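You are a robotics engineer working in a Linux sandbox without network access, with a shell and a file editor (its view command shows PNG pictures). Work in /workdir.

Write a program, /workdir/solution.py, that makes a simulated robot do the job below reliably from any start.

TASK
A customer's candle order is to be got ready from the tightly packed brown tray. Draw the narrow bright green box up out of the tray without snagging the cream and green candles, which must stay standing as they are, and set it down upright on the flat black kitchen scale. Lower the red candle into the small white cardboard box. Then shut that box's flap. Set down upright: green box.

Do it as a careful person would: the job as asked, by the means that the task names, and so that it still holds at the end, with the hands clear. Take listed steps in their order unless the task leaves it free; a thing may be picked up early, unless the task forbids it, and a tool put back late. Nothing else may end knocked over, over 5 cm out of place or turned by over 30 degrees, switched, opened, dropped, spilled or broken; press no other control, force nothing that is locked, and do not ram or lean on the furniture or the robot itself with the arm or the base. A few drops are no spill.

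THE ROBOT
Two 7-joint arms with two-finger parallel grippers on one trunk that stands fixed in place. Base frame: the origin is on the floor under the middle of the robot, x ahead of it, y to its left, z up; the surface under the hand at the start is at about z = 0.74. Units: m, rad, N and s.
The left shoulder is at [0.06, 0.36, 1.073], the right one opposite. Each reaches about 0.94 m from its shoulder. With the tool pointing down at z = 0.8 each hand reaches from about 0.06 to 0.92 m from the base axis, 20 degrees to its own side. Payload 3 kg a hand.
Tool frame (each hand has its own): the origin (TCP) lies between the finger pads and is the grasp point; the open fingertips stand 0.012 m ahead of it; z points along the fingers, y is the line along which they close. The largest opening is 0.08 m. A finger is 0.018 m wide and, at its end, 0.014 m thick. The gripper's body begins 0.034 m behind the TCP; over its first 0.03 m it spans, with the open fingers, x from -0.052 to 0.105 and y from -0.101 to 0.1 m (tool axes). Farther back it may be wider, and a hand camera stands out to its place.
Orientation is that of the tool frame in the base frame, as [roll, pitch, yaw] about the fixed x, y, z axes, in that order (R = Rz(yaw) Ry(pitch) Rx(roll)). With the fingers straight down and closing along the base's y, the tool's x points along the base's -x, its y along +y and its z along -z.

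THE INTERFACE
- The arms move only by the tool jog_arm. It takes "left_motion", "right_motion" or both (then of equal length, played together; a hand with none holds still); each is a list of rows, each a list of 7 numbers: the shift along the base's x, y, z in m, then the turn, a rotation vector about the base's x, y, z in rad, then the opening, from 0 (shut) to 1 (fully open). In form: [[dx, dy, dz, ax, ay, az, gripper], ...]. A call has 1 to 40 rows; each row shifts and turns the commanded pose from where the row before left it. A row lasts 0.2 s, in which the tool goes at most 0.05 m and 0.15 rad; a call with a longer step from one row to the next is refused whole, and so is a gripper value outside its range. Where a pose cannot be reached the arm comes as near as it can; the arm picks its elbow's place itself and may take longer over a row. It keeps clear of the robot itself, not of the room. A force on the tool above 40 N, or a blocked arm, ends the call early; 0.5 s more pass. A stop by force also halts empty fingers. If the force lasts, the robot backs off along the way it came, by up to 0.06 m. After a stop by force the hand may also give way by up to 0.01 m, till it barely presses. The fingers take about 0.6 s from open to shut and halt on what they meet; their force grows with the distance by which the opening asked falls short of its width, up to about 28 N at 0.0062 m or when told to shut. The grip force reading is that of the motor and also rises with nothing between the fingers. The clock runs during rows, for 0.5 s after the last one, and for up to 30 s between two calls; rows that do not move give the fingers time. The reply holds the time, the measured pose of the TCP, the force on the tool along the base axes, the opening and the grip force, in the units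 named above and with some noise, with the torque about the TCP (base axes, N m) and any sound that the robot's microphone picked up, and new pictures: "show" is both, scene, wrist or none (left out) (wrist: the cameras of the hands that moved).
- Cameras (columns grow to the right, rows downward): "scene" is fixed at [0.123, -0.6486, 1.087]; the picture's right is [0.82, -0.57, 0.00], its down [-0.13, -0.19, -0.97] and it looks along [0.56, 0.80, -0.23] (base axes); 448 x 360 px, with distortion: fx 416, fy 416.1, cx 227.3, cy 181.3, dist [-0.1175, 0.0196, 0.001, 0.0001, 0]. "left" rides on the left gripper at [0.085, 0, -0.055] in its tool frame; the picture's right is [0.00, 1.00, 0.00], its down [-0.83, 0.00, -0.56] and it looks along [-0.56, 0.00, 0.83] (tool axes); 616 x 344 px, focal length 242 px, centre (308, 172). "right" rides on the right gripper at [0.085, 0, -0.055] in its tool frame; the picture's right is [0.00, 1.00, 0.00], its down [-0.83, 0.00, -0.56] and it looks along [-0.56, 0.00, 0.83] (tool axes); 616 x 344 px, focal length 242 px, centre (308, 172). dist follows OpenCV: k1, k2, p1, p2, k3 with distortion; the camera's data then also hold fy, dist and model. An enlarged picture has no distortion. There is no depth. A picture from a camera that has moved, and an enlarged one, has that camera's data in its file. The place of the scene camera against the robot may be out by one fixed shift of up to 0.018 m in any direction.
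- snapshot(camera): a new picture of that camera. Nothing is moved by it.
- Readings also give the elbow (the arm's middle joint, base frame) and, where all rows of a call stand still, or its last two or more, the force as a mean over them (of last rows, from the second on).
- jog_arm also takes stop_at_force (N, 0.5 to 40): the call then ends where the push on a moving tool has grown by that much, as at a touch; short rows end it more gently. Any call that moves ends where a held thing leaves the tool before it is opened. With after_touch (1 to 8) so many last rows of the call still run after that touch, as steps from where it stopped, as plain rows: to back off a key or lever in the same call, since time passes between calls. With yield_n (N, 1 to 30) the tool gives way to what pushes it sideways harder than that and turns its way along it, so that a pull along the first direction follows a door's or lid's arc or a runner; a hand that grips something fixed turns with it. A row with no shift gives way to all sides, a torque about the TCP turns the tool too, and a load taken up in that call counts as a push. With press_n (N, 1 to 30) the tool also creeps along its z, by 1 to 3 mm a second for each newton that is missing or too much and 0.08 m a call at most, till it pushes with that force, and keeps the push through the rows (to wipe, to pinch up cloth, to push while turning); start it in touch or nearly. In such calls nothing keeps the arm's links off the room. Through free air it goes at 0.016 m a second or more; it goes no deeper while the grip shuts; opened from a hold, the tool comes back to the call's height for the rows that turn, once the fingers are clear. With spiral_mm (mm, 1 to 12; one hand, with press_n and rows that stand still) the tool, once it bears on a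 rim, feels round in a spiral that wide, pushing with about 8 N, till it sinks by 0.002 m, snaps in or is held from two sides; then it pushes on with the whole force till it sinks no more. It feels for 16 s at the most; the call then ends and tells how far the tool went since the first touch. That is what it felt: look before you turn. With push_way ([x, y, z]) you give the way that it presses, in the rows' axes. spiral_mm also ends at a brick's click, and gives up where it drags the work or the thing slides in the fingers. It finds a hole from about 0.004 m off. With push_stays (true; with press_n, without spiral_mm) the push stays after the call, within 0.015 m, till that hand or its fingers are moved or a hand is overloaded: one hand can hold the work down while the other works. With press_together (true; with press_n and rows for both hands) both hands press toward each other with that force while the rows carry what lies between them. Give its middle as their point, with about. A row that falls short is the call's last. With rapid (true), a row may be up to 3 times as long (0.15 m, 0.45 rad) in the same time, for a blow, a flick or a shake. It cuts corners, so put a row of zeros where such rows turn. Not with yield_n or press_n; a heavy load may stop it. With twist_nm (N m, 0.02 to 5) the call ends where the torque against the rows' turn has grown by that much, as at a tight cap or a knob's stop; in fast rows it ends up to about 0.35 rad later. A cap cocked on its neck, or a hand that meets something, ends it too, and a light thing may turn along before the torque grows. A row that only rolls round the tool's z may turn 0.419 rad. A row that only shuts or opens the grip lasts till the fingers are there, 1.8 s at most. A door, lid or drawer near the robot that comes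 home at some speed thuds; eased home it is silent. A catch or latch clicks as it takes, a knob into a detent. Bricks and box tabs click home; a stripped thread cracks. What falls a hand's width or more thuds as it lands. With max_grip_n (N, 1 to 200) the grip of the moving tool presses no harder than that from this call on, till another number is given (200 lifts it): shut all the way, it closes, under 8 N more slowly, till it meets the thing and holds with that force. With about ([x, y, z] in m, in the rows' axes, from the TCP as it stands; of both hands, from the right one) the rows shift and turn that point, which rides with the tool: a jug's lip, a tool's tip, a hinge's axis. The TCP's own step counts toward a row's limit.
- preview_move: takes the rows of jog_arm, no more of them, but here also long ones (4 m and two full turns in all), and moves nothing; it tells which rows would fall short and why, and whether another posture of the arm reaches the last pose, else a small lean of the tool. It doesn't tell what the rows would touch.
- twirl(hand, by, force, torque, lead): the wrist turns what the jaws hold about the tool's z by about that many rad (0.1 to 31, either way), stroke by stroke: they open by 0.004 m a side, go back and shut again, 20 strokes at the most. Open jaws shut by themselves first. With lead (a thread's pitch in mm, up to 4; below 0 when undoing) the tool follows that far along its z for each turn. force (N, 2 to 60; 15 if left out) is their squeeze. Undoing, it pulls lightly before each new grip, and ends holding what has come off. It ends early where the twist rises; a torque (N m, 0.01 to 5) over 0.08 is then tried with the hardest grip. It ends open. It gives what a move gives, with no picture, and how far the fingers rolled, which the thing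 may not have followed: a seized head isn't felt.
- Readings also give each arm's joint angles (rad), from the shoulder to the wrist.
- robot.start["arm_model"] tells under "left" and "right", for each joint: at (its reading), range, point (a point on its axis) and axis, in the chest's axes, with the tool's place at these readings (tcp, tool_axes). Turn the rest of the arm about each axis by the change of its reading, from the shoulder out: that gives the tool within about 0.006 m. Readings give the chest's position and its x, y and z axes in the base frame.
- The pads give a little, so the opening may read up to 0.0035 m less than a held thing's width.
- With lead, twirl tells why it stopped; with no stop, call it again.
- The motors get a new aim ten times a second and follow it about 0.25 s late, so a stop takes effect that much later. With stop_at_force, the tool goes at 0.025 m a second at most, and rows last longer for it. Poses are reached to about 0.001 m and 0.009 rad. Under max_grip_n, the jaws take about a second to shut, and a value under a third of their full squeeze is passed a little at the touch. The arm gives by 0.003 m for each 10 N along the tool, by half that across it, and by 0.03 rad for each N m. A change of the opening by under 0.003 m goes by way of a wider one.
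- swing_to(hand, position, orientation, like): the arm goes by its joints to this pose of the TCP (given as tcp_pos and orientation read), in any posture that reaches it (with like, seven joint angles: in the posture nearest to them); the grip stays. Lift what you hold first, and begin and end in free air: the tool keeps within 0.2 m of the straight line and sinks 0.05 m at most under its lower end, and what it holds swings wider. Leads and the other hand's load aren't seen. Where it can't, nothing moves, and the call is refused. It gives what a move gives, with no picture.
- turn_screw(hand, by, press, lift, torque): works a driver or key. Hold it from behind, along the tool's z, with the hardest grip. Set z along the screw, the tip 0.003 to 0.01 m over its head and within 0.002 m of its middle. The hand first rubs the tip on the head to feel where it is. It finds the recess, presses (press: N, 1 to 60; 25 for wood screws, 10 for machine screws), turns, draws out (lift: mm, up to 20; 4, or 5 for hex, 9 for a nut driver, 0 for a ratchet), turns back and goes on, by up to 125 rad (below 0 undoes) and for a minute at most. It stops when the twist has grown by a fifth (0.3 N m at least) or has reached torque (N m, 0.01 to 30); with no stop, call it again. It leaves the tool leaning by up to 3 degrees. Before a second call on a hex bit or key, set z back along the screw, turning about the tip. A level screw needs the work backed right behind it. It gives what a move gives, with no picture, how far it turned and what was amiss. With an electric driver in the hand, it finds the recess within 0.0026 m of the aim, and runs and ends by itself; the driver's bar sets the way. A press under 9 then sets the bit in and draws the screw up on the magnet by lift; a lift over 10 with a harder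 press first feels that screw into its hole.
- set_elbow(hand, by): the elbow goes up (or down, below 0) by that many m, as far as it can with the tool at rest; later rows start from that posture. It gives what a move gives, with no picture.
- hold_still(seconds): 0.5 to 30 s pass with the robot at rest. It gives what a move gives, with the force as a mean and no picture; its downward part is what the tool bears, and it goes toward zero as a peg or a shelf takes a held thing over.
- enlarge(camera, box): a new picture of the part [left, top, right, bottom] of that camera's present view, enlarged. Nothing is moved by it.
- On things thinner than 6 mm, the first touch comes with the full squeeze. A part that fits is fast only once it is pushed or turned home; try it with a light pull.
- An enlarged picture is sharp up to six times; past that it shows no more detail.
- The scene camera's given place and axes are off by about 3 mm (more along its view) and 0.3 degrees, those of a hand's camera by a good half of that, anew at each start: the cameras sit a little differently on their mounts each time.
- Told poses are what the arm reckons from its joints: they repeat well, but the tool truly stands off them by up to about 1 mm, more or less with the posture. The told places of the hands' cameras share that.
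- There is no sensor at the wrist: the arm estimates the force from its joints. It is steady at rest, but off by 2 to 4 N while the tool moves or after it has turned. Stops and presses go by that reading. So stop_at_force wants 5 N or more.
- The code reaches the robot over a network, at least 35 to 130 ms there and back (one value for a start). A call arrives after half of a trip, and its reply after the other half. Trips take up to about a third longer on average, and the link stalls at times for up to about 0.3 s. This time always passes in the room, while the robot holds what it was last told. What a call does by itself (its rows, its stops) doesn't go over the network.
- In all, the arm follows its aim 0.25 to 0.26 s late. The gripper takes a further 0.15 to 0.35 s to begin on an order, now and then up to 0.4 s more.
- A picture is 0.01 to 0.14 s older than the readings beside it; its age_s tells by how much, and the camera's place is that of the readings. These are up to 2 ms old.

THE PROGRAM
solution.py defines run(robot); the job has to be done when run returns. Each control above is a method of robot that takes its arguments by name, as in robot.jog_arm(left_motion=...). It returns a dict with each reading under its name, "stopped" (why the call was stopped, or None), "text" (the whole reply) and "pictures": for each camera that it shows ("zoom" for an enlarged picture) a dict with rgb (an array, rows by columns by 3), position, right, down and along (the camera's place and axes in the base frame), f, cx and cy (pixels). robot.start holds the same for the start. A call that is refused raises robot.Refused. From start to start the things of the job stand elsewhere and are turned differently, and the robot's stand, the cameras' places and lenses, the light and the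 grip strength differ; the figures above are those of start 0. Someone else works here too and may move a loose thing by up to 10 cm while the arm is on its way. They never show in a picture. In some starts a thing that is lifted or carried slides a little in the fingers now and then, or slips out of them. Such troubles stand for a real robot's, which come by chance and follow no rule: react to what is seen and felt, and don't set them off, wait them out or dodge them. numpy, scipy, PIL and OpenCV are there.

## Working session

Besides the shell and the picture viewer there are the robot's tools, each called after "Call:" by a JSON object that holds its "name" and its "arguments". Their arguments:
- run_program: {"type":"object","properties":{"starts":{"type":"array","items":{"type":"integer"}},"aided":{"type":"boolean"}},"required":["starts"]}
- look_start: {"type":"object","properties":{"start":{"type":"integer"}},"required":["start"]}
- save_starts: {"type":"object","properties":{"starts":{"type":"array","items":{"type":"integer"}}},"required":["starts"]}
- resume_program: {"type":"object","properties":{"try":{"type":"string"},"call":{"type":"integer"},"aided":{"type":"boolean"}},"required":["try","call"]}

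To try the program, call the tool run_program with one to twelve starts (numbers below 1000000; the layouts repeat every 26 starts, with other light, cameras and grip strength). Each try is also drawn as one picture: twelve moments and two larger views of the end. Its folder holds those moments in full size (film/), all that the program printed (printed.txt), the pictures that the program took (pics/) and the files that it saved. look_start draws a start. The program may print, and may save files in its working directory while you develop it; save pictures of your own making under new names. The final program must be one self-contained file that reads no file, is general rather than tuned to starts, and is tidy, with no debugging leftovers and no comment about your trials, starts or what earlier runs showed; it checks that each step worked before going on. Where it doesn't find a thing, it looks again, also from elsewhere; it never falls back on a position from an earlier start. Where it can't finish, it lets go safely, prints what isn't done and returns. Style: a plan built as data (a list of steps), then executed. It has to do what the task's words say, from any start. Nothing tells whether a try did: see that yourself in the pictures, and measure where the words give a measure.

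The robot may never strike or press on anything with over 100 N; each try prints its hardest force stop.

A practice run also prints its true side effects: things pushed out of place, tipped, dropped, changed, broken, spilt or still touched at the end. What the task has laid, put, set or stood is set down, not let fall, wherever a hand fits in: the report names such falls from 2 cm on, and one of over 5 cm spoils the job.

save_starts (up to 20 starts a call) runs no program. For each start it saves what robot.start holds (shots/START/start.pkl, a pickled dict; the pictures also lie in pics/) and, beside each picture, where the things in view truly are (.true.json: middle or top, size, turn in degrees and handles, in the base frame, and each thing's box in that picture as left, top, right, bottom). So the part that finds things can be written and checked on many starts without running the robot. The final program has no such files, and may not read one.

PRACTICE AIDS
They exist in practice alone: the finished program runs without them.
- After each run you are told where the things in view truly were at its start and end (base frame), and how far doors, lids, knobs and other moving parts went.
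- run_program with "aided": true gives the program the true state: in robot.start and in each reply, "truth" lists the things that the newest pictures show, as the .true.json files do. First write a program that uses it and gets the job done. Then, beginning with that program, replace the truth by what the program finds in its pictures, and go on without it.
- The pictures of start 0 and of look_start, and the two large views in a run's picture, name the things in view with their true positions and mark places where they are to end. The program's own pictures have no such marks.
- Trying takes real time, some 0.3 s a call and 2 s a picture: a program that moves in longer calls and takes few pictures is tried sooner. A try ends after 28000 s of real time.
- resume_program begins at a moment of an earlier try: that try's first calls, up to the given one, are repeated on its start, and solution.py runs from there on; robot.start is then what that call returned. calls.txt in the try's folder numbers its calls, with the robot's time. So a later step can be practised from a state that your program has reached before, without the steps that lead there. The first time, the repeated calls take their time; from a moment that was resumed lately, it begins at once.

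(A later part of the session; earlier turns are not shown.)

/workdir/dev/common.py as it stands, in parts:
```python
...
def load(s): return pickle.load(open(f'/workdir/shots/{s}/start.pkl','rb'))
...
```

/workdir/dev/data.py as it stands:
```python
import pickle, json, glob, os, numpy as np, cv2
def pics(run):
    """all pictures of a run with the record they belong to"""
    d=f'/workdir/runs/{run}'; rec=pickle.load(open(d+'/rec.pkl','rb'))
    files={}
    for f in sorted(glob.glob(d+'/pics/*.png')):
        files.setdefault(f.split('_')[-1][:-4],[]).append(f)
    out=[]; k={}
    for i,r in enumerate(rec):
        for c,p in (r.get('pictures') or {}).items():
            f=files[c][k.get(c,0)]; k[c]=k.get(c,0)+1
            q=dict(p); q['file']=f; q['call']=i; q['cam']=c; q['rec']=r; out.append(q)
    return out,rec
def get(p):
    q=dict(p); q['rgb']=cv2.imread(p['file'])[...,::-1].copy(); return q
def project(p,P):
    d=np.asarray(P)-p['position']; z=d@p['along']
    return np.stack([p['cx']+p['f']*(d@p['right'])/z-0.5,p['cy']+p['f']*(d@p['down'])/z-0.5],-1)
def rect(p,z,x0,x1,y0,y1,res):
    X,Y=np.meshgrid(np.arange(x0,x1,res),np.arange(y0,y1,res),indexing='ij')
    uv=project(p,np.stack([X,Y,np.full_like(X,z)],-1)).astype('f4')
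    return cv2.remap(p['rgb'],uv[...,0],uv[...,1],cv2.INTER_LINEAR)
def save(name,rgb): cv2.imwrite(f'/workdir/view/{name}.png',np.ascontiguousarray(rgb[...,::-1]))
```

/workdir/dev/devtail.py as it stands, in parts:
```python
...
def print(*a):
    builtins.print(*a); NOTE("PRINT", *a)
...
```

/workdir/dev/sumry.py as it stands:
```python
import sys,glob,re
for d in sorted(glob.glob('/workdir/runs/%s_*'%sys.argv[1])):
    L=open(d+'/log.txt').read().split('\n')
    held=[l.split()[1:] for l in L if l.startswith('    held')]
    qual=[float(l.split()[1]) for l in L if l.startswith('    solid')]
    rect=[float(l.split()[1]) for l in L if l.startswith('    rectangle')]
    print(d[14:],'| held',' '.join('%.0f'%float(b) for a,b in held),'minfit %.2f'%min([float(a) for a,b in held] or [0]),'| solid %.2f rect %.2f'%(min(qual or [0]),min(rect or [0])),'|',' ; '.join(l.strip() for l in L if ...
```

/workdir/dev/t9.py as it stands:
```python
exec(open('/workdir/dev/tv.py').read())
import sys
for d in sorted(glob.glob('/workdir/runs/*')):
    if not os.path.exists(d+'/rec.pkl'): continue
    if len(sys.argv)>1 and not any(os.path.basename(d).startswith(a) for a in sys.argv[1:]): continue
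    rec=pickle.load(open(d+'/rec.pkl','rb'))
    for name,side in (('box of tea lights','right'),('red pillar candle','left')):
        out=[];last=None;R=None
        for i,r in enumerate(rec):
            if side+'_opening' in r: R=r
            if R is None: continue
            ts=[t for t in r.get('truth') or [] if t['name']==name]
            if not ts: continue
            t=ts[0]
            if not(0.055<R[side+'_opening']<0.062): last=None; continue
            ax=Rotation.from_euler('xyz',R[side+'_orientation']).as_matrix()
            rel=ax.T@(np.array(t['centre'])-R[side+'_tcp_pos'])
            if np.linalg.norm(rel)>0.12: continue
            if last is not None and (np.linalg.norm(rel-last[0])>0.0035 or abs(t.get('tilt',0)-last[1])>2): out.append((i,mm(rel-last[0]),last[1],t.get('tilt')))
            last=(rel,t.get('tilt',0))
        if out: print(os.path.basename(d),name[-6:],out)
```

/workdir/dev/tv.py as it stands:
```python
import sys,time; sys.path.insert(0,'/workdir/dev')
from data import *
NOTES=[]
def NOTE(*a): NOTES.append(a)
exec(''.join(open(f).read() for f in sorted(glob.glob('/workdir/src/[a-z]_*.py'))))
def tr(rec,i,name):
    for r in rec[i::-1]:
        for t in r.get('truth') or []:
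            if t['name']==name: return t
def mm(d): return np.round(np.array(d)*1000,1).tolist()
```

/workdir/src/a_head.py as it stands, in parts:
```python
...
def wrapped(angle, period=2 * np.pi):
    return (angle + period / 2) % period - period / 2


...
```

Call:
{"name": "run_program", "arguments": {"starts": [35,37,38,39,40,41,42,43], "aided": true}}

```text
start 35: the program ran to its end; ended at 124 s after 76 calls; force stops 0; side effects: none; picture: runs/012_start35/film.png
truly, at the start (base frame, m): box of tea lights middle [0.76, -0.14, 0.826], turned -90.0 degrees; kitchen scale middle [0.53, -0.25, 0.749], turned 0.0 degrees; red pillar candle middle [0.76, -0.015, 0.779], turned -90.0 degrees; small white box inside top [0.495, 0.065, 0.743], turned -82.0 degrees; small white box front flap middle [0.45, 0.059, 0.864], turned to 92.0 degrees (shut 0.0, open 150.0); cream pillar candle middle [0.692, -0.09, 0.789], turned -90.0 degrees; cream pillar candle middle [0.852, -0.061, 0.789], turned -107.0 degrees; sewing machine winder spindle middle [0.69, 0.304, 1.046], turned to -0.0 degrees (shut 0.0, open 360.0); sewing machine bobbin winder middle [0.69, 0.312, 1.043], slid to 0.0 (shut 0.0, open 0.012); sewing machine stitch dial middle [0.637, 0.323, 0.98], turned to 0.0 degrees (shut 0.0, open 144.0); sewing machine hand wheel middle [0.715, 0.241, 0.98], turned to -0.0 degrees (shut 0.0, open 360.0); sewing machine reverse button middle [0.647, 0.281, 0.875], slid to -0.0 (shut 0.0, open 0.003); green pillar candle middle [0.692, -0.224, 0.799], turned -90.0 degrees; kitchen scale tare button middle [0.585, -0.336, 0.759], slid to -0.0 (shut 0.0, open 0.002); sewing machine start and stop button middle [0.644, 0.326, 0.875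], slid to -0.0 (shut 0.0, open 0.003); flat packet middle [0.512, -0.065, 0.749], turned -81.0 degrees
truly, at the end (base frame, m): box of tea lights middle [0.537, -0.25, 0.84], turned -90.0 degrees; kitchen scale middle [0.53, -0.25, 0.749], turned 0.0 degrees; red pillar candle middle [0.497, 0.064, 0.778], turned 90.0 degrees; small white box front flap middle [0.487, 0.064, 0.832], turned to -0.0 degrees (shut 0.0, open 150.0); cream pillar candle middle [0.692, -0.09, 0.789], turned -90.0 degrees; cream pillar candle middle [0.852, -0.061, 0.789], turned -107.0 degrees; sewing machine stitch dial middle [0.637, 0.323, 0.98], turned to 0.0 degrees (shut 0.0, open 144.0); sewing machine winder spindle middle [0.69, 0.304, 1.046], turned to -0.0 degrees (shut 0.0, open 360.0); sewing machine bobbin winder middle [0.69, 0.312, 1.043], slid to 0.0 (shut 0.0, open 0.012); sewing machine start and stop button middle [0.644, 0.326, 0.875], slid to -0.0 (shut 0.0, open 0.003); sewing machine reverse button middle [0.647, 0.281, 0.875], slid to -0.0 (shut 0.0, open 0.003); sewing machine plug middle [0.533, 0.353, 0.761], turned 20.0 degrees; sewing machine middle [0.694, 0.446, 0.908], turned -86.0 degrees; small brown carton left flap middle [0.727, 0.225, 0.885], turned to 100.1 degrees (shut 0.0, open 150.0); kitchen scale tare button middle [0.585, -0.336, 0.759], slid to -0.0 (shut 0.0, open 0.002); keyboard Z key middle [0.623, -0.392, 0.759], slid to -0.0 (shut 0.0, open 0.003)
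truly, parts that move: small white box front flap turns from 0 (shut) to 150 (open) degrees: 92 at the start, -0 to 92 on the way, -0 at the end; sewing machine winder spindle turns from 0 (shut) to 360 (open) degrees: -0 at the start, -0 to -0 on the way, -0 at the end; sewing machine bobbin winder slides from 0 (shut) to 12 (open) mm: 0 at the start, 0 to 0 on the way, 0 at the end; sewing machine stitch dial turns from 0 (shut) to 144 (open) degrees: 0 at the start, 0 to 0 on the way, 0 at the end; sewing machine hand wheel turns from 0 (shut) to 360 (open) degrees: -0 at the start, -0 to -0 on the way, -0 at the end; sewing machine reverse button slides from 0 (shut) to 3 (open) mm: -0 at the start, -0 to -0 on the way, -0 at the end; kitchen scale tare button slides from 0 (shut) to 2 (open) mm: -0 at the start, -0 to -0 on the way, -0 at the end; sewing machine start and stop button slides from 0 (shut) to 3 (open) mm: -0 at the start, -0 to -0 on the way, -0 at the end
done: the green box stands on the scale, the red candle is in the white box, its flap is shut

start 37: the program ran to its end; ended at 121 s after 76 calls; force stops 0; side effects: none; picture: runs/012_start37/film.png
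truly, at the start (base frame, m): box of tea lights middle [0.81, -0.04, 0.826], turned -90.0 degrees; kitchen scale middle [0.58, -0.15, 0.749], turned 0.0 degrees; red pillar candle middle [0.81, 0.085, 0.779], turned -90.0 degrees; small white box inside top [0.545, 0.165, 0.743], turned -82.0 degrees; small white box front flap middle [0.5, 0.159, 0.864], turned to 92.0 degrees (shut 0.0, open 150.0); cream pillar candle middle [0.716, 0.032, 0.789], turned -152.0 degrees; cream pillar candle middle [0.9, 0.04, 0.789], turned -134.0 degrees; sewing machine stitch dial middle [0.687, 0.423, 0.98], turned to 0.0 degrees (shut 0.0, open 144.0); sewing machine winder spindle middle [0.74, 0.404, 1.046], turned to -0.0 degrees (shut 0.0, open 360.0); sewing machine bobbin winder middle [0.74, 0.412, 1.043], slid to 0.0 (shut 0.0, open 0.012); sewing machine hand wheel middle [0.765, 0.341, 0.98], turned to -0.0 degrees (shut 0.0, open 360.0); sewing machine reverse button middle [0.697, 0.381, 0.875], slid to -0.0 (shut 0.0, open 0.003); sewing machine start and stop button middle [0.694, 0.426, 0.875], slid to -0.0 (shut 0.0, open 0.003); green pillar candle middle [0.742, -0.124, 0.799], turned -90.0 degrees; small brown carton left flap middle [0.777, 0.325, 0.885], turned to 100.1 degrees (shut 0.0, open 150.0); sewing machine power switch middle [0.722, 0.345, 0.825], slid to 0.0 (shut 0.0, open 0.014)
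truly, at the end (base frame, m): box of tea lights middle [0.587, -0.14, 0.84], turned -91.0 degrees; kitchen scale middle [0.58, -0.15, 0.749], turned 0.0 degrees; red pillar candle middle [0.547, 0.167, 0.778], turned 106.0 degrees; small white box front flap middle [0.537, 0.164, 0.832], turned to -0.0 degrees (shut 0.0, open 150.0); cream pillar candle middle [0.716, 0.032, 0.789], turned -152.0 degrees; cream pillar candle middle [0.9, 0.04, 0.789], turned -134.0 degrees; sewing machine stitch dial middle [0.687, 0.423, 0.98], turned to 0.0 degrees (shut 0.0, open 144.0); sewing machine winder spindle middle [0.74, 0.404, 1.046], turned to -0.0 degrees (shut 0.0, open 360.0); sewing machine bobbin winder middle [0.74, 0.412, 1.043], slid to 0.0 (shut 0.0, open 0.012); sewing machine reverse button middle [0.697, 0.381, 0.875], slid to -0.0 (shut 0.0, open 0.003); sewing machine start and stop button middle [0.694, 0.426, 0.875], slid to -0.0 (shut 0.0, open 0.003); computer tower disc tray middle [0.626, -0.665, 1.064], slid to 0.0 (shut 0.0, open 0.14); small white box middle [0.545, 0.165, 0.782], turned -82.0 degrees; computer tower power button middle [0.567, -0.666, 0.92], slid to -0.0 (shut 0.0, open 0.003); sewing machine plug middle [0.583, 0.453, 0.761], turned 20.0 degrees; small brown carton left flap middle [0.777, 0.325, 0.885], turned to 100.1 degrees (shut 0.0, open 150.0)
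truly, parts that move: small white box front flap turns from 0 (shut) to 150 (open) degrees: 92 at the start, -0 to 92 on the way, -0 at the end; sewing machine stitch dial turns from 0 (shut) to 144 (open) degrees: 0 at the start, 0 to 0 on the way, 0 at the end; sewing machine winder spindle turns from 0 (shut) to 360 (open) degrees: -0 at the start, -0 to -0 on the way, -0 at the end; sewing machine bobbin winder slides from 0 (shut) to 12 (open) mm: 0 at the start, 0 to 0 on the way, 0 at the end; sewing machine hand wheel turns from 0 (shut) to 360 (open) degrees: -0 at the start, -0 to -0 on the way, -0 at the end; sewing machine reverse button slides from 0 (shut) to 3 (open) mm: -0 at the start, -0 to -0 on the way, -0 at the end; sewing machine start and stop button slides from 0 (shut) to 3 (open) mm: -0 at the start, -0 to -0 on the way, -0 at the end; small brown carton left flap turns from 0 (shut) to 150 (open) degrees: 100.1 at the start, 100.1 to 100.1 on the way, 100.1 at the end
done: the green box stands on the scale, the red candle is in the white box, its flap is shut

start 38: the program ran to its end; ended at 121 s after 76 calls; force stops 0; side effects: none; picture: runs/012_start38/film.png
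truly, at the start (base frame, m): box of tea lights middle [0.71, -0.04, 0.826], turned -90.0 degrees; kitchen scale middle [0.48, -0.15, 0.749], turned 0.0 degrees; red pillar candle middle [0.71, 0.085, 0.779], turned -90.0 degrees; small white box inside top [0.445, 0.165, 0.743], turned -82.0 degrees; small white box front flap middle [0.4, 0.159, 0.864], turned to 92.0 degrees (shut 0.0, open 150.0); cream pillar candle middle [0.624, 0.023, 0.789], turned -73.0 degrees; cream pillar candle middle [0.802, 0.037, 0.789], turned 179.0 degrees; sewing machine winder spindle middle [0.64, 0.404, 1.046], turned to -0.0 degrees (shut 0.0, open 360.0); sewing machine bobbin winder middle [0.64, 0.412, 1.043], slid to 0.0 (shut 0.0, open 0.012); sewing machine stitch dial middle [0.587, 0.423, 0.98], turned to 0.0 degrees (shut 0.0, open 144.0); sewing machine hand wheel middle [0.665, 0.341, 0.98], turned to -0.0 degrees (shut 0.0, open 360.0); sewing machine reverse button middle [0.597, 0.381, 0.875], slid to -0.0 (shut 0.0, open 0.003); small brown carton left flap middle [0.677, 0.325, 0.885], turned to 100.1 degrees (shut 0.0, open 150.0); sewing machine start and stop button middle [0.594, 0.426, 0.875], slid to -0.0 (shut 0.0, open 0.003); green pillar candle middle [0.642, -0.124, 0.799], turned -90.0 degrees; sewing machine power switch middle [0.622, 0.345, 0.825], slid to 0.0 (shut 0.0, open 0.014)
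truly, at the end (base frame, m): box of tea lights middle [0.483, -0.153, 0.84], turned -90.0 degrees; kitchen scale middle [0.48, -0.15, 0.749], turned 0.0 degrees; red pillar candle middle [0.447, 0.168, 0.778], turned 100.0 degrees; small white box front flap middle [0.437, 0.164, 0.832], turned to -0.0 degrees (shut 0.0, open 150.0); cream pillar candle middle [0.624, 0.023, 0.789], turned -73.0 degrees; cream pillar candle middle [0.802, 0.037, 0.789], turned 179.0 degrees; sewing machine stitch dial middle [0.587, 0.423, 0.98], turned to 0.0 degrees (shut 0.0, open 144.0); sewing machine reverse button middle [0.597, 0.381, 0.875], slid to -0.0 (shut 0.0, open 0.003); sewing machine start and stop button middle [0.594, 0.426, 0.875], slid to -0.0 (shut 0.0, open 0.003); small brown carton left flap middle [0.677, 0.325, 0.885], turned to 100.1 degrees (shut 0.0, open 150.0); computer tower disc tray middle [0.526, -0.665, 1.064], slid to 0.0 (shut 0.0, open 0.14); small white box middle [0.445, 0.165, 0.782], turned -82.0 degrees; keyboard space bar middle [0.553, -0.373, 0.759], slid to -0.0 (shut 0.0, open 0.003); keyboard C key middle [0.573, -0.33, 0.759], slid to -0.0 (shut 0.0, open 0.003); keyboard X key middle [0.573, -0.311, 0.759], slid to -0.0 (shut 0.0, open 0.003); keyboard V key middle [0.574, -0.349, 0.759], slid to -0.0 (shut 0.0, open 0.003)
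truly, parts that move: small white box front flap turns from 0 (shut) to 150 (open) degrees: 92 at the start, -0 to 92 on the way, -0 at the end; sewing machine winder spindle turns from 0 (shut) to 360 (open) degrees: -0 at the start, -0 to -0 on the way, -0 at the end; sewing machine bobbin winder slides from 0 (shut) to 12 (open) mm: 0 at the start, 0 to 0 on the way, 0 at the end; sewing machine stitch dial turns from 0 (shut) to 144 (open) degrees: 0 at the start, 0 to 0 on the way, 0 at the end; sewing machine hand wheel turns from 0 (shut) to 360 (open) degrees: -0 at the start, -0 to -0 on the way, -0 at the end; sewing machine reverse button slides from 0 (shut) to 3 (open) mm: -0 at the start, -0 to -0 on the way, -0 at the end; small brown carton left flap turns from 0 (shut) to 150 (open) degrees: 100.1 at the start, 100.1 to 100.1 on the way, 100.1 at the end; sewing machine start and stop button slides from 0 (shut) to 3 (open) mm: -0 at the start, -0 to -0 on the way, -0 at the end
done: the green box stands on the scale, the red candle is in the white box, its flap is shut

start 39: the program ran to its end; ended at 149 s after 93 calls; force stops 0; side effects: none; picture: runs/012_start39/film.png
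truly, at the start (base frame, m): box of tea lights middle [0.71, -0.04, 0.826], turned -90.0 degrees; kitchen scale middle [0.48, -0.15, 0.749], turned 0.0 degrees; red pillar candle middle [0.71, 0.085, 0.779], turned -90.0 degrees; small white box inside top [0.445, 0.165, 0.743], turned -82.0 degrees; small white box front flap middle [0.4, 0.159, 0.864], turned to 92.0 degrees (shut 0.0, open 150.0); cream pillar candle middle [0.642, 0.01, 0.789], turned -90.0 degrees; cream pillar candle middle [0.795, 0.033, 0.789], turned -89.0 degrees; sewing machine winder spindle middle [0.64, 0.404, 1.046], turned to -0.0 degrees (shut 0.0, open 360.0); sewing machine bobbin winder middle [0.64, 0.412, 1.043], slid to 0.0 (shut 0.0, open 0.012); sewing machine stitch dial middle [0.587, 0.423, 0.98], turned to 0.0 degrees (shut 0.0, open 144.0); sewing machine hand wheel middle [0.665, 0.341, 0.98], turned to -0.0 degrees (shut 0.0, open 360.0); sewing machine reverse button middle [0.597, 0.381, 0.875], slid to -0.0 (shut 0.0, open 0.003); sewing machine start and stop button middle [0.594, 0.426, 0.875], slid to -0.0 (shut 0.0, open 0.003); green pillar candle middle [0.642, -0.124, 0.799], turned -90.0 degrees; small brown carton left flap middle [0.677, 0.325, 0.885], turned to 100.1 degrees (shut 0.0, open 150.0); cream pillar candle middle [0.71, -0.157, 0.789], turned -90.0 degrees
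truly, at the end (base frame, m): box of tea lights middle [0.485, -0.15, 0.84], turned -89.0 degrees; kitchen scale middle [0.48, -0.15, 0.749], turned 0.0 degrees; red pillar candle middle [0.446, 0.165, 0.778], turned 89.0 degrees; small white box inside top [0.445, 0.165, 0.743], turned -82.0 degrees; small white box front flap middle [0.437, 0.163, 0.832], turned to -0.0 degrees (shut 0.0, open 150.0); cream pillar candle middle [0.642, 0.01, 0.789], turned -90.0 degrees; cream pillar candle middle [0.795, 0.033, 0.789], turned -89.0 degrees; sewing machine bobbin winder middle [0.64, 0.412, 1.043], slid to 0.0 (shut 0.0, open 0.012); sewing machine hand wheel middle [0.665, 0.341, 0.98], turned to -0.0 degrees (shut 0.0, open 360.0); small brown carton left flap middle [0.677, 0.325, 0.885], turned to 100.1 degrees (shut 0.0, open 150.0); small white box middle [0.445, 0.165, 0.782], turned -82.0 degrees; keyboard space bar middle [0.553, -0.373, 0.759], slid to -0.0 (shut 0.0, open 0.003); keyboard C key middle [0.573, -0.33, 0.759], slid to -0.0 (shut 0.0, open 0.003); keyboard X key middle [0.573, -0.311, 0.759], slid to -0.0 (shut 0.0, open 0.003); keyboard V key middle [0.574, -0.349, 0.759], slid to -0.0 (shut 0.0, open 0.003); keyboard Z key middle [0.573, -0.292, 0.759], slid to -0.0 (shut 0.0, open 0.003)
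truly, parts that move: small white box front flap turns from 0 (shut) to 150 (open) degrees: 92 at the start, -0 to 92 on the way, -0 at the end; sewing machine winder spindle turns from 0 (shut) to 360 (open) degrees: -0 at the start, -0 to -0 on the way, -0 at the end; sewing machine bobbin winder slides from 0 (shut) to 12 (open) mm: 0 at the start, 0 to 0 on the way, 0 at the end; sewing machine stitch dial turns from 0 (shut) to 144 (open) degrees: 0 at the start, 0 to 0 on the way, 0 at the end; sewing machine hand wheel turns from 0 (shut) to 360 (open) degrees: -0 at the start, -0 to -0 on the way, -0 at the end; sewing machine reverse button slides from 0 (shut) to 3 (open) mm: -0 at the start, -0 to -0 on the way, -0 at the end; sewing machine start and stop button slides from 0 (shut) to 3 (open) mm: -0 at the start, -0 to -0 on the way, -0 at the end; small brown carton left flap turns from 0 (shut) to 150 (open) degrees: 100.1 at the start, 100.1 to 100.1 on the way, 100.1 at the end
lift the red candle: the red candle has slipped out of the fingers
done: the green box stands on the scale, the red candle is in the white box, its flap is shut

start 40: the program ran to its end; ended at 125 s after 76 calls; force stops 0; side effects: none; picture: runs/012_start40/film.png
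truly, at the start (base frame, m): box of tea lights middle [0.76, -0.04, 0.826], turned -90.0 degrees; kitchen scale middle [0.53, -0.15, 0.749], turned 0.0 degrees; red pillar candle middle [0.76, 0.085, 0.779], turned -90.0 degrees; small white box inside top [0.495, 0.165, 0.743], turned -82.0 degrees; small white box front flap middle [0.45, 0.159, 0.864], turned to 92.0 degrees (shut 0.0, open 150.0); cream pillar candle middle [0.667, 0.044, 0.789], turned 170.0 degrees; cream pillar candle middle [0.828, 0.01, 0.789], turned -90.0 degrees; sewing machine stitch dial middle [0.637, 0.423, 0.98], turned to 0.0 degrees (shut 0.0, open 144.0); sewing machine winder spindle middle [0.69, 0.404, 1.046], turned to -0.0 degrees (shut 0.0, open 360.0); sewing machine bobbin winder middle [0.69, 0.412, 1.043], slid to 0.0 (shut 0.0, open 0.012); sewing machine hand wheel middle [0.715, 0.341, 0.98], turned to -0.0 degrees (shut 0.0, open 360.0); sewing machine reverse button middle [0.647, 0.381, 0.875], slid to -0.0 (shut 0.0, open 0.003); sewing machine start and stop button middle [0.644, 0.426, 0.875], slid to -0.0 (shut 0.0, open 0.003); small brown carton left flap middle [0.727, 0.325, 0.885], turned to 100.1 degrees (shut 0.0, open 150.0); sewing machine power switch middle [0.672, 0.345, 0.825], slid to 0.0 (shut 0.0, open 0.014); sewing machine plug middle [0.533, 0.453, 0.761], turned 20.0 degrees
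truly, at the end (base frame, m): box of tea lights middle [0.533, -0.148, 0.84], turned -90.0 degrees; kitchen scale middle [0.53, -0.15, 0.749], turned 0.0 degrees; red pillar candle middle [0.495, 0.166, 0.778], turned 114.0 degrees; small white box front flap middle [0.487, 0.163, 0.832], turned to -0.0 degrees (shut 0.0, open 150.0); cream pillar candle middle [0.667, 0.044, 0.789], turned 170.0 degrees; cream pillar candle middle [0.828, 0.01, 0.789], turned -90.0 degrees; sewing machine stitch dial middle [0.637, 0.423, 0.98], turned to 0.0 degrees (shut 0.0, open 144.0); sewing machine hand wheel middle [0.715, 0.341, 0.98], turned to -0.0 degrees (shut 0.0, open 360.0); sewing machine reverse button middle [0.647, 0.381, 0.875], slid to -0.0 (shut 0.0, open 0.003); sewing machine start and stop button middle [0.644, 0.426, 0.875], slid to -0.0 (shut 0.0, open 0.003); computer tower disc tray middle [0.576, -0.665, 1.064], slid to 0.0 (shut 0.0, open 0.14); small brown carton left flap middle [0.727, 0.325, 0.885], turned to 100.1 degrees (shut 0.0, open 150.0); sewing machine power switch middle [0.672, 0.345, 0.825], slid to 0.0 (shut 0.0, open 0.014); small white box middle [0.495, 0.165, 0.782], turned -82.0 degrees; keyboard space bar middle [0.603, -0.373, 0.759], slid to -0.0 (shut 0.0, open 0.003); kitchen scale tare button middle [0.585, -0.236, 0.759], slid to -0.0 (shut 0.0, open 0.002)
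truly, parts that move: small white box front flap turns from 0 (shut) to 150 (open) degrees: 92 at the start, -0 to 92 on the way, -0 at the end; sewing machine stitch dial turns from 0 (shut) to 144 (open) degrees: 0 at the start, 0 to 0 on the way, 0 at the end; sewing machine winder spindle turns from 0 (shut) to 360 (open) degrees: -0 at the start, -0 to -0 on the way, -0 at the end; sewing machine bobbin winder slides from 0 (shut) to 12 (open) mm: 0 at the start, 0 to 0 on the way, 0 at the end; sewing machine hand wheel turns from 0 (shut) to 360 (open) degrees: -0 at the start, -0 to -0 on the way, -0 at the end; sewing machine reverse button slides from 0 (shut) to 3 (open) mm: -0 at the start, -0 to -0 on the way, -0 at the end; sewing machine start and stop button slides from 0 (shut) to 3 (open) mm: -0 at the start, -0 to -0 on the way, -0 at the end; small brown carton left flap turns from 0 (shut) to 150 (open) degrees: 100.1 at the start, 100.1 to 100.1 on the way, 100.1 at the end
done: the green box stands on the scale, the red candle is in the white box, its flap is shut

start 41: the program ran to its end; ended at 156 s after 95 calls; force stops 0; side effects: none; picture: runs/012_start41/film.png
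truly, at the start (base frame, m): box of tea lights middle [0.76, -0.09, 0.826], turned -90.0 degrees; kitchen scale middle [0.53, -0.2, 0.749], turned 0.0 degrees; red pillar candle middle [0.76, 0.035, 0.779], turned -90.0 degrees; small white box inside top [0.495, 0.115, 0.743], turned -82.0 degrees; small white box front flap middle [0.45, 0.109, 0.864], turned to 92.0 degrees (shut 0.0, open 150.0); cream pillar candle middle [0.692, -0.04, 0.789], turned -90.0 degrees; cream pillar candle middle [0.856, 0.055, 0.789], turned -20.0 degrees; sewing machine winder spindle middle [0.69, 0.354, 1.046], turned to -0.0 degrees (shut 0.0, open 360.0); sewing machine bobbin winder middle [0.69, 0.362, 1.043], slid to 0.0 (shut 0.0, open 0.012); sewing machine stitch dial middle [0.637, 0.373, 0.98], turned to 0.0 degrees (shut 0.0, open 144.0); sewing machine hand wheel middle [0.715, 0.291, 0.98], turned to -0.0 degrees (shut 0.0, open 360.0); green pillar candle middle [0.692, -0.174, 0.799], turned -90.0 degrees; kitchen scale tare button middle [0.585, -0.286, 0.759], slid to -0.0 (shut 0.0, open 0.002); cream pillar candle middle [0.692, -0.107, 0.789], turned -90.0 degrees; sewing machine reverse button middle [0.647, 0.331, 0.875], slid to -0.0 (shut 0.0, open 0.003); keyboard Z key middle [0.623, -0.342, 0.759], slid to -0.0 (shut 0.0, open 0.003)
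truly, at the end (base frame, m): box of tea lights middle [0.538, -0.206, 0.84], turned -91.0 degrees; kitchen scale middle [0.53, -0.2, 0.749], turned 0.0 degrees; red pillar candle middle [0.499, 0.115, 0.778], turned 90.0 degrees; small white box front flap middle [0.487, 0.114, 0.832], turned to -0.0 degrees (shut 0.0, open 150.0); cream pillar candle middle [0.692, -0.04, 0.789], turned -90.0 degrees; cream pillar candle middle [0.856, 0.055, 0.789], turned -20.0 degrees; sewing machine stitch dial middle [0.637, 0.373, 0.98], turned to 0.0 degrees (shut 0.0, open 144.0); sewing machine winder spindle middle [0.69, 0.354, 1.046], turned to -0.0 degrees (shut 0.0, open 360.0); sewing machine bobbin winder middle [0.69, 0.362, 1.043], slid to 0.0 (shut 0.0, open 0.012); sewing machine reverse button middle [0.647, 0.331, 0.875], slid to -0.0 (shut 0.0, open 0.003); sewing machine start and stop button middle [0.644, 0.376, 0.875], slid to -0.0 (shut 0.0, open 0.003); small brown carton left flap middle [0.727, 0.275, 0.885], turned to 100.1 degrees (shut 0.0, open 150.0); sewing machine plug middle [0.533, 0.403, 0.761], turned 20.0 degrees; kitchen scale tare button middle [0.585, -0.286, 0.759], slid to -0.0 (shut 0.0, open 0.002); sewing machine middle [0.694, 0.496, 0.908], turned -86.0 degrees; keyboard Z key middle [0.623, -0.342, 0.759], slid to -0.0 (shut 0.0, open 0.003)
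truly, parts that move: small white box front flap turns from 0 (shut) to 150 (open) degrees: 92 at the start, -0 to 92 on the way, -0 at the end; sewing machine winder spindle turns from 0 (shut) to 360 (open) degrees: -0 at the start, -0 to -0 on the way, -0 at the end; sewing machine bobbin winder slides from 0 (shut) to 12 (open) mm: 0 at the start, 0 to 0 on the way, 0 at the end; sewing machine stitch dial turns from 0 (shut) to 144 (open) degrees: 0 at the start, 0 to 0 on the way, 0 at the end; sewing machine hand wheel turns from 0 (shut) to 360 (open) degrees: -0 at the start, -0 to -0 on the way, -0 at the end; kitchen scale tare button slides from 0 (shut) to 2 (open) mm: -0 at the start, -0 to -0 on the way, -0 at the end; sewing machine reverse button slides from 0 (shut) to 3 (open) mm: -0 at the start, -0 to -0 on the way, -0 at the end; keyboard Z key slides from 0 (shut) to 3 (open) mm: -0 at the start, -0 to -0 on the way, -0 at the end
draw the green box up out of the tray: the green box has slid in the fingers
done: the green box stands on the scale, the red candle is in the white box, its flap is shut

start 42: the program ran to its end; ended at 120 s after 76 calls; force stops 0; side effects: none; picture: runs/012_start42/film.png
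truly, at the start (base frame, m): box of tea lights middle [0.71, -0.04, 0.826], turned -90.0 degrees; kitchen scale middle [0.48, -0.15, 0.749], turned 0.0 degrees; red pillar candle middle [0.71, 0.085, 0.779], turned -90.0 degrees; small white box inside top [0.445, 0.165, 0.743], turned -82.0 degrees; small white box front flap middle [0.4, 0.159, 0.864], turned to 92.0 degrees (shut 0.0, open 150.0); cream pillar candle middle [0.624, 0.052, 0.789], turned 75.0 degrees; cream pillar candle middle [0.805, 0.065, 0.789], turned 101.0 degrees; sewing machine winder spindle middle [0.64, 0.404, 1.046], turned to -0.0 degrees (shut 0.0, open 360.0); sewing machine bobbin winder middle [0.64, 0.412, 1.043], slid to 0.0 (shut 0.0, open 0.012); sewing machine stitch dial middle [0.587, 0.423, 0.98], turned to 0.0 degrees (shut 0.0, open 144.0); sewing machine hand wheel middle [0.665, 0.341, 0.98], turned to -0.0 degrees (shut 0.0, open 360.0); sewing machine reverse button middle [0.597, 0.381, 0.875], slid to -0.0 (shut 0.0, open 0.003); sewing machine start and stop button middle [0.594, 0.426, 0.875], slid to -0.0 (shut 0.0, open 0.003); small brown carton left flap middle [0.677, 0.325, 0.885], turned to 100.1 degrees (shut 0.0, open 150.0); sewing machine middle [0.644, 0.546, 0.908], turned -86.0 degrees; green pillar candle middle [0.642, -0.124, 0.799], turned -90.0 degrees
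truly, at the end (base frame, m): box of tea lights middle [0.484, -0.154, 0.84], turned -90.0 degrees; kitchen scale middle [0.48, -0.15, 0.749], turned 0.0 degrees; red pillar candle middle [0.446, 0.165, 0.778], turned 116.0 degrees; small white box front flap middle [0.437, 0.164, 0.832], turned to -0.0 degrees (shut 0.0, open 150.0); cream pillar candle middle [0.624, 0.052, 0.789], turned 75.0 degrees; cream pillar candle middle [0.805, 0.065, 0.789], turned 101.0 degrees; sewing machine winder spindle middle [0.64, 0.404, 1.046], turned to -0.0 degrees (shut 0.0, open 360.0); sewing machine stitch dial middle [0.587, 0.423, 0.98], turned to 0.0 degrees (shut 0.0, open 144.0); sewing machine bobbin winder middle [0.64, 0.412, 1.043], slid to 0.0 (shut 0.0, open 0.012); sewing machine hand wheel middle [0.665, 0.341, 0.98], turned to -0.0 degrees (shut 0.0, open 360.0); sewing machine reverse button middle [0.597, 0.381, 0.875], slid to -0.0 (shut 0.0, open 0.003); sewing machine start and stop button middle [0.594, 0.426, 0.875], slid to -0.0 (shut 0.0, open 0.003); small brown carton left flap middle [0.677, 0.325, 0.885], turned to 100.1 degrees (shut 0.0, open 150.0); computer tower disc tray middle [0.526, -0.665, 1.064], slid to 0.0 (shut 0.0, open 0.14); sewing machine power switch middle [0.622, 0.345, 0.825], slid to 0.0 (shut 0.0, open 0.014); small white box middle [0.445, 0.165, 0.782], turned -82.0 degrees
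truly, parts that move: small white box front flap turns from 0 (shut) to 150 (open) degrees: 92 at the start, -0 to 92 on the way, -0 at the end; sewing machine winder spindle turns from 0 (shut) to 360 (open) degrees: -0 at the start, -0 to -0 on the way, -0 at the end; sewing machine bobbin winder slides from 0 (shut) to 12 (open) mm: 0 at the start, 0 to 0 on the way, 0 at the end; sewing machine stitch dial turns from 0 (shut) to 144 (open) degrees: 0 at the start, 0 to 0 on the way, 0 at the end; sewing machine hand wheel turns from 0 (shut) to 360 (open) degrees: -0 at the start, -0 to -0 on the way, -0 at the end; sewing machine reverse button slides from 0 (shut) to 3 (open) mm: -0 at the start, -0 to -0 on the way, -0 at the end; sewing machine start and stop button slides from 0 (shut) to 3 (open) mm: -0 at the start, -0 to -0 on the way, -0 at the end; small brown carton left flap turns from 0 (shut) to 150 (open) degrees: 100.1 at the start, 100.1 to 100.1 on the way, 100.1 at the end
done: the green box stands on the scale, the red candle is in the white box, its flap is shut

start 43: the program ran to its end; ended at 128 s after 76 calls; force stops 0; side effects: none; picture: runs/012_start43/film.png
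truly, at the start (base frame, m): box of tea lights middle [0.76, -0.14, 0.826], turned -90.0 degrees; kitchen scale middle [0.53, -0.25, 0.749], turned 0.0 degrees; red pillar candle middle [0.76, -0.015, 0.779], turned -90.0 degrees; small white box front flap middle [0.45, 0.059, 0.864], turned to 92.0 degrees (shut 0.0, open 150.0); cream pillar candle middle [0.665, -0.072, 0.789], turned -11.0 degrees; cream pillar candle middle [0.854, -0.078, 0.789], turned -169.0 degrees; sewing machine winder spindle middle [0.69, 0.304, 1.046], turned to -0.0 degrees (shut 0.0, open 360.0); sewing machine bobbin winder middle [0.69, 0.312, 1.043], slid to 0.0 (shut 0.0, open 0.012); sewing machine stitch dial middle [0.637, 0.323, 0.98], turned to 0.0 degrees (shut 0.0, open 144.0); sewing machine hand wheel middle [0.715, 0.241, 0.98], turned to -0.0 degrees (shut 0.0, open 360.0); computer tower power button middle [0.517, -0.766, 0.92], slid to -0.0 (shut 0.0, open 0.003); sewing machine start and stop button middle [0.644, 0.326, 0.875], slid to -0.0 (shut 0.0, open 0.003); sewing machine reverse button middle [0.647, 0.281, 0.875], slid to -0.0 (shut 0.0, open 0.003); computer tower disc tray middle [0.576, -0.765, 1.064], slid to 0.0 (shut 0.0, open 0.14); small brown carton left flap middle [0.727, 0.225, 0.885], turned to 100.1 degrees (shut 0.0, open 150.0); sewing machine middle [0.694, 0.446, 0.908], turned -86.0 degrees
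truly, at the end (base frame, m): box of tea lights middle [0.537, -0.25, 0.84], turned -90.0 degrees; kitchen scale middle [0.53, -0.25, 0.749], turned 0.0 degrees; red pillar candle middle [0.498, 0.065, 0.778], turned 104.0 degrees; small white box front flap middle [0.487, 0.064, 0.832], turned to -0.0 degrees (shut 0.0, open 150.0); cream pillar candle middle [0.665, -0.072, 0.789], turned -11.0 degrees; cream pillar candle middle [0.854, -0.078, 0.789], turned -169.0 degrees; sewing machine stitch dial middle [0.637, 0.323, 0.98], turned to 0.0 degrees (shut 0.0, open 144.0); sewing machine winder spindle middle [0.69, 0.304, 1.046], turned to -0.0 degrees (shut 0.0, open 360.0); sewing machine bobbin winder middle [0.69, 0.312, 1.043], slid to 0.0 (shut 0.0, open 0.012); sewing machine hand wheel middle [0.715, 0.241, 0.98], turned to -0.0 degrees (shut 0.0, open 360.0); sewing machine start and stop button middle [0.644, 0.326, 0.875], slid to -0.0 (shut 0.0, open 0.003); sewing machine reverse button middle [0.647, 0.281, 0.875], slid to -0.0 (shut 0.0, open 0.003); sewing machine plug middle [0.533, 0.353, 0.761], turned 20.0 degrees; sewing machine middle [0.694, 0.446, 0.908], turned -86.0 degrees; small brown carton left flap middle [0.727, 0.225, 0.885], turned to 100.1 degrees (shut 0.0, open 150.0); sewing machine power switch middle [0.672, 0.245, 0.825], slid to 0.0 (shut 0.0, open 0.014)
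truly, parts that move: small white box front flap turns from 0 (shut) to 150 (open) degrees: 92 at the start, -0 to 92 on the way, -0 at the end; sewing machine winder spindle turns from 0 (shut) to 360 (open) degrees: -0 at the start, -0 to -0 on the way, -0 at the end; sewing machine bobbin winder slides from 0 (shut) to 12 (open) mm: 0 at the start, 0 to 0 on the way, 0 at the end; sewing machine stitch dial turns from 0 (shut) to 144 (open) degrees: 0 at the start, 0 to 0 on the way, 0 at the end; sewing machine hand wheel turns from 0 (shut) to 360 (open) degrees: -0 at the start, -0 to -0 on the way, -0 at the end; computer tower power button slides from 0 (shut) to 3 (open) mm: -0 at the start, -0 to -0 on the way, -0 at the end; sewing machine start and stop button slides from 0 (shut) to 3 (open) mm: -0 at the start, -0 to -0 on the way, -0 at the end; sewing machine reverse button slides from 0 (shut) to 3 (open) mm: -0 at the start, -0 to -0 on the way, -0 at the end
done: the green box stands on the scale, the red candle is in the white box, its flap is shut
```

```bash
cd /workdir && python3 dev/sumry.py 012; python3 dev/t9.py 012; sed -n '/STEP draw the green/,/STEP find the scale and/p' runs/012_start41/log.txt | head -16 | cut -c1-200;  grep -B2 -A1 "left the tool" runs/012_start39/log.txt | cut -c1-260; for s in 35 37 38 43; do grep -E "ar candle" runs/012_start$s/log.txt | tail -2 | cut -c1-230; done
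```

```text
012_start35 | held -2 -2 -1 -2 6 6 2 3 minfit 0.63 | solid 0.50 rect 0.48 | touch True 8.700 ; grasp 188.000 0.019 0.047 4 ; touch False -0.500 ; flap touch True 0.400 | flap [['2.000', '0.655']]
012_start37 | held 5 5 5 5 1 1 2 2 minfit 0.36 | solid 0.53 rect 0.53 | touch True 9.100 ; grasp 172.000 0.020 0.048 4 ; touch False -0.100 ; flap touch True 0.600 | flap [['2.000', '0.726']]
012_start38 | held 0 -4 0 1 2 1 4 3 minfit 0.40 | solid 0.58 rect 0.54 | touch True 9.013 ; grasp 178.000 0.020 0.139 4 ; touch False -0.200 ; flap touch True 0.500 | flap [['0.000', '0.696']]
012_start39 | held -1 -1 -1 -1 3 3 2 1 2 minfit 0.75 | solid 0.61 rect 0.56 | touch True 9.200 ; grasp 188.000 0.020 0.136 4 ; grasp 188.000 0.019 0.136 4 ; touch False -0.700 ; flap touch True 0.600 | flap [['0.000', '0.615']]
012_start40 | held -2 -2 -2 -3 4 4 3 2 minfit 0.63 | solid 0.58 rect 0.57 | touch True 8.900 ; grasp 164.000 0.020 0.097 4 ; touch False -0.600 ; flap touch True 0.600 | flap [['0.000', '0.720']]
012_start41 | held -2 13 -1 -1 -1 -1 2 3 3 4 minfit 0.75 | solid 0.58 rect 0.53 | touch True 8.520 ; touch True 9.200 ; grasp 188.000 0.020 0.067 4 ; touch True -0.400 ; flap touch True 0.700 | flap [['0.000', '0.670']]
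012_start42 | held 1 1 1 1 2 1 1 2 minfit 0.75 | solid 0.63 rect 0.56 | touch True 8.900 ; grasp 162.000 0.016 0.143 4 ; touch False -0.400 ; flap touch True 0.600 | flap [['0.000', '0.719']]
012_start43 | held -0 -4 -0 -0 2 3 4 4 minfit 0.66 | solid 0.67 rect 0.57 | touch True 9.100 ; grasp 174.000 0.020 0.052 4 ; touch False 1.100 ; flap touch True 0.200 | flap [['0.000', '0.716']]
012_start41 lights [(18, [0.1, 0.1, 14.0], 0, 0)]
    STEP draw the green box up out of the tray
18 jog_ 24.7 r [0.7596, -0.0866, 0.8961] w0.0600 F[0.8, 0.8, -0.9]   [('ea lights', ([0.76, -0.09, 0.827], -89.0, 0))]
19 jog_ 28.7 r [0.7601, -0.0865, 1.0099] w0.0600 F[1.2, 1.1, -6.3]   [('ea lights', ([0.76, -0.09, 0.941], -89.0, 0))]
20 snap  right   
    held 0.763 12.691
21 jog_ 29.5 r [0.7602, -0.0864, 1.0102] w0.0600 F[1.1, 0.9, -6.4]   
22 jog_ 35.1 r [0.7598, -0.0867, 0.8951] w0.0600 F[-0.9, 0.3, -5.5] stopped in row 25 (right hand): the force on the tool changed by as mu  [('ea lights', ([0.76, -0.091, 0.826], -89.0, 0))]
    touch True 8.520
23 jog_ 37.1 r [0.7598, -0.0867, 0.895] w0.0680 F[-0.4, 0.7, -0.8]   
    PRINT draw the green box up out of the tray: the green box has slid in the fingers
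24 jog_ 39.7 r [0.7593, -0.0867, 1.0009] w0.0680 F[0.8, 0.0, 0.3]   
    STEP find the scale and the green box
    STEP draw the green box up out of the tray
37 jog_ 57.4 r [0.7592, -0.0883, 0.8959] w0.0600 F[0.7, 0.2, -6.4]   [('ea lights', ([0.759, -0.091, 0.841], -90.0, 0))]
38 jog_ 60.6 r [0.7594, -0.0883, 1.009] w0.0600 F[1.1, 0.8, -6.9]   [('ea lights', ([0.759, -0.091, 0.954], -90.0, 0))]
39 snap  right   
    STEP lift the red candle
50 jog_ 68.7 l [0.7092, 0.0839, 0.8071] w0.0589 F[-0.2, -2.2, -1.9]   [('ar candle', ([0.71, 0.084, 0.795], -90.0, 0))]
51 jog_ 70.6 l [0.7085, 0.0841, 0.8566] w0.0000 F[-1.1, 0.4, 1.9] stopped in row 7 (left hand): the held thing left the tool; the comman  [('ar candle', ([0.71, 0.084, 0.779], -91.0, 0))]
    PRINT lift the red candle: the red candle has slipped out of the fingers
60 jog_ 89.3 l [0.4963, 0.0636, 0.7955] w0.0590 F[1.1, -1.3, -0.5]   [('ar candle', ([0.497, 0.064, 0.782], 90.0, 0))]
61 jog_ 91.4 l [0.4962, 0.0636, 0.7956] w0.0670 F[0.1, -0.2, 0.5]   [('ar candle', ([0.497, 0.064, 0.778], 90.0, 0))]
60 jog_ 87.8 l [0.5465, 0.1672, 0.7959] w0.0589 F[-2.2, -0.5, -2.9]   [('ar candle', ([0.547, 0.167, 0.783], 106.0, 0))]
61 jog_ 89.8 l [0.5465, 0.1672, 0.7959] w0.0670 F[-1.6, -0.7, -1.1]   [('ar candle', ([0.547, 0.167, 0.778], 106.0, 0))]
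60 jog_ 87.0 l [0.447, 0.1676, 0.7958] w0.0595 F[-0.8, -0.5, -2.5]   [('ar candle', ([0.447, 0.167, 0.783], 100.0, 0))]
61 jog_ 88.7 l [0.447, 0.1675, 0.7958] w0.0674 F[-0.7, -0.3, -0.8]   [('ar candle', ([0.447, 0.168, 0.778], 100.0, 0))]
60 jog_ 93.7 l [0.4984, 0.0653, 0.7971] w0.0592 F[-2.0, 2.2, -3.4]   [('ar candle', ([0.498, 0.065, 0.784], 104.0, 0))]
61 jog_ 95.7 l [0.4985, 0.0655, 0.7965] w0.0672 F[-1.1, 1.4, -1.2]   [('ar candle', ([0.498, 0.065, 0.778], 104.0, 0))]
```

```bash
cd /workdir && cat > dev/marg.py <<'EOF'
exec(open('/workdir/dev/tv.py').read())
import re,collections
N={'scale':'kitchen scale','green box':'box of tea lights','red candle':'red pillar candle','white box':'small white box'}
T=collections.defaultdict(list)
for pre in sys.argv[1:]:
  for d in sorted(glob.glob(f'/workdir/runs/{pre}_*')):
    rec=pickle.load(open(d+'/rec.pkl','rb')); call=0; q=[]; k=0
    for l in open(d+'/log.txt'):
        w=l.split()
        if w[0].isdigit(): call=int(w[0]); q=[]
        elif w[0]=='STEP': step=' '.join(w[1:]); k=0
        elif w[0] in('solid','rectangle'): q.append(float(w[1]))
        elif w[0] in('sight','locate','check'):
            m=re.match(r'\s*(\w+) (.*?) (\((.*)\)|None)',l); name=m[2] if w[0]!='check' else 'green box'; k+=1
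            t=tr(rec,call,N[name]) or tr(rec,len(rec)-1,N[name])
            if m[4] and t:
                v=m[4].split(); e=(np.array(v[:2],float)-t['centre'][:2])*1000
                ey=0 if v[4]=='-' else wrapped(float(v[4])-t['yaw'],90)
            else: e=np.array([np.nan]*2); ey=np.nan
            T[(step[:22],k,name)].append((q[-1],*e,ey,d.split('start')[-1]))
for key,v in T.items():
    a=np.array([x[:4] for x in v]); 
    print('%-22s %d %-10s n%d q %.2f..%.2f (worst %s) ex %.0f..%.0f ey %.0f..%.0f yaw %.1f..%.1f'%(*key,len(a),a[:,0].min(),a[:,0].max(),v[a[:,0].argmin()][4],*[f(a[:,i]) for i in(1,2,3) for f in(np.nanmin,np.nanmax)]), 'MISS' if np.isnan(a).any() else '')
EOF
python3 dev/marg.py 009 012 2>/dev/null
```

```text
find the scale         1 scale      n2 q 0.72..0.74 (worst 35) ex 3..6 ey -5..-4 yaw -2.0..-1.6 
grip the green box     1 green box  n10 q 0.74..0.92 (worst 42) ex -1..3 ey -3..4 yaw -1.7..0.5 
grip the green box     2 green box  n10 q 0.69..0.93 (worst 42) ex -2..3 ey -10..4 yaw -0.8..0.2 
grip the green box     3 green box  n1 q 0.91..0.91 (worst 36) ex -1..-1 ey -3..-3 yaw 0.1..0.1 
grip the green box     4 green box  n1 q 0.92..0.92 (worst 36) ex -1..-1 ey -3..-3 yaw 0.1..0.1 
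set the green box upri 1 scale      n9 q 0.66..0.72 (worst 36) ex -1..5 ey -5..1 yaw -4.0..-2.8 
set the green box upri 2 scale      n9 q 0.60..0.67 (worst 36) ex 3..8 ey -4..1 yaw -0.8..0.1 
see that the green box 1 green box  n9 q 0.94..0.99 (worst 42) ex -1..2 ey -2..4 yaw -0.7..0.8 
find the white box ope 1 white box  n9 q 0.72..0.84 (worst 39) ex -1..3 ey -2..1 yaw -0.5..0.3 
find the white box ope 2 white box  n9 q 0.73..0.81 (worst 41) ex -2..2 ey -2..1 yaw -0.1..-0.1 
grip the red candle    1 red candle n10 q 0.58..0.96 (worst 35) ex -3..3 ey -2..1 yaw 0.0..0.0 
grip the red candle    2 red candle n10 q 0.94..0.97 (worst 41) ex -1..3 ey -2..1 yaw 0.0..0.0 
grip the red candle    3 red candle n10 q 0.77..0.98 (worst 35) ex -1..3 ey -2..1 yaw 0.0..0.0 
grip the red candle    4 red candle n10 q 0.73..0.98 (worst 35) ex -2..3 ey -2..1 yaw 0.0..0.0 
lower the red candle i 1 white box  n9 q 0.61..0.71 (worst 36) ex -3..1 ey -2..2 yaw -0.5..1.1 
lower the red candle i 2 white box  n9 q 0.52..0.57 (worst 36) ex -3..1 ey -2..2 yaw -0.1..0.3 
see that the red candl 1 white box  n9 q 0.48..0.84 (worst 35) ex -3..0 ey -2..8 yaw -0.1..0.3 
reach behind the flap  1 white box  n9 q 0.76..0.83 (worst 35) ex -3..0 ey -2..2 yaw -0.1..0.3 
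reach behind the flap  2 white box  n9 q 0.50..0.76 (worst 35) ex -3..0 ey -2..3 yaw -0.1..1.1 
find the scale and the 1 scale      n8 q 0.72..0.77 (worst 35) ex 3..10 ey -4..4 yaw -2.1..1.2 
find the scale and the 2 green box  n9 q 0.61..0.89 (worst 39) ex -5..6 ey -4..4 yaw -1.9..0.9 
find the scale and the 3 green box  n8 q 0.81..0.90 (worst 37) ex -1..2 ey -2..4 yaw -0.6..0.1 
find the scale and the 1 green box  n1 q 0.71..0.71 (worst 41) ex 5..5 ey 2..2 yaw -0.2..-0.2 
```

```bash
cd /workdir && grep -nE "snap|sight|locate" runs/012_start35/log.txt | tail -22 | cut -d: -f2- | paste - - | cut -c1-120; grep -E "snap|sight|locate" runs/012_start42/log.txt | head -10 | paste - - | cut -c1-120
```

```text
    locate red candle (0.7575 -0.0135 0.779 | -)	40 snap  left   
    sight red candle (0.7597 -0.0139 0.779 | -)	42 snap  left   
    sight red candle (0.7613 -0.0136 0.779 | -)	44 snap  left   
    sight red candle (0.7608 -0.0143 0.779 | -)	49 snap  left   
52 snap  left   	54 snap  left   
    sight white box (0.4933 0.0631 0.825 | 7.9)	55 snap  left   [('ar candle', ([0.511, 0.068, 0.966], 90.0, 0))]
57 snap  left   	    sight white box (0.4945 0.0630 0.825 | 7.9)
58 snap  left   	64 snap  left   
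    sight white box (0.4931 0.0732 0.825 | 8.3)	66 snap  left   
    sight white box (0.4941 0.0627 0.825 | 8.3)	68 snap  left   
    sight white box (0.4931 0.0661 0.825 | 9.1)	74 snap  left   
5 snap  right   	    locate scale (0.4870 -0.1495 0.753 | -90.4)
7 snap  right   	    locate green box (0.7100 -0.0419 0.827 | 88.1)
9 snap  right   	    sight green box (0.7115 -0.0398 0.827 | 89.4)
12 snap  right   	    sight green box (0.7120 -0.0394 0.827 | 88.3)
14 snap  right   	    sight green box (0.7133 -0.0395 0.827 | -90.3)
```

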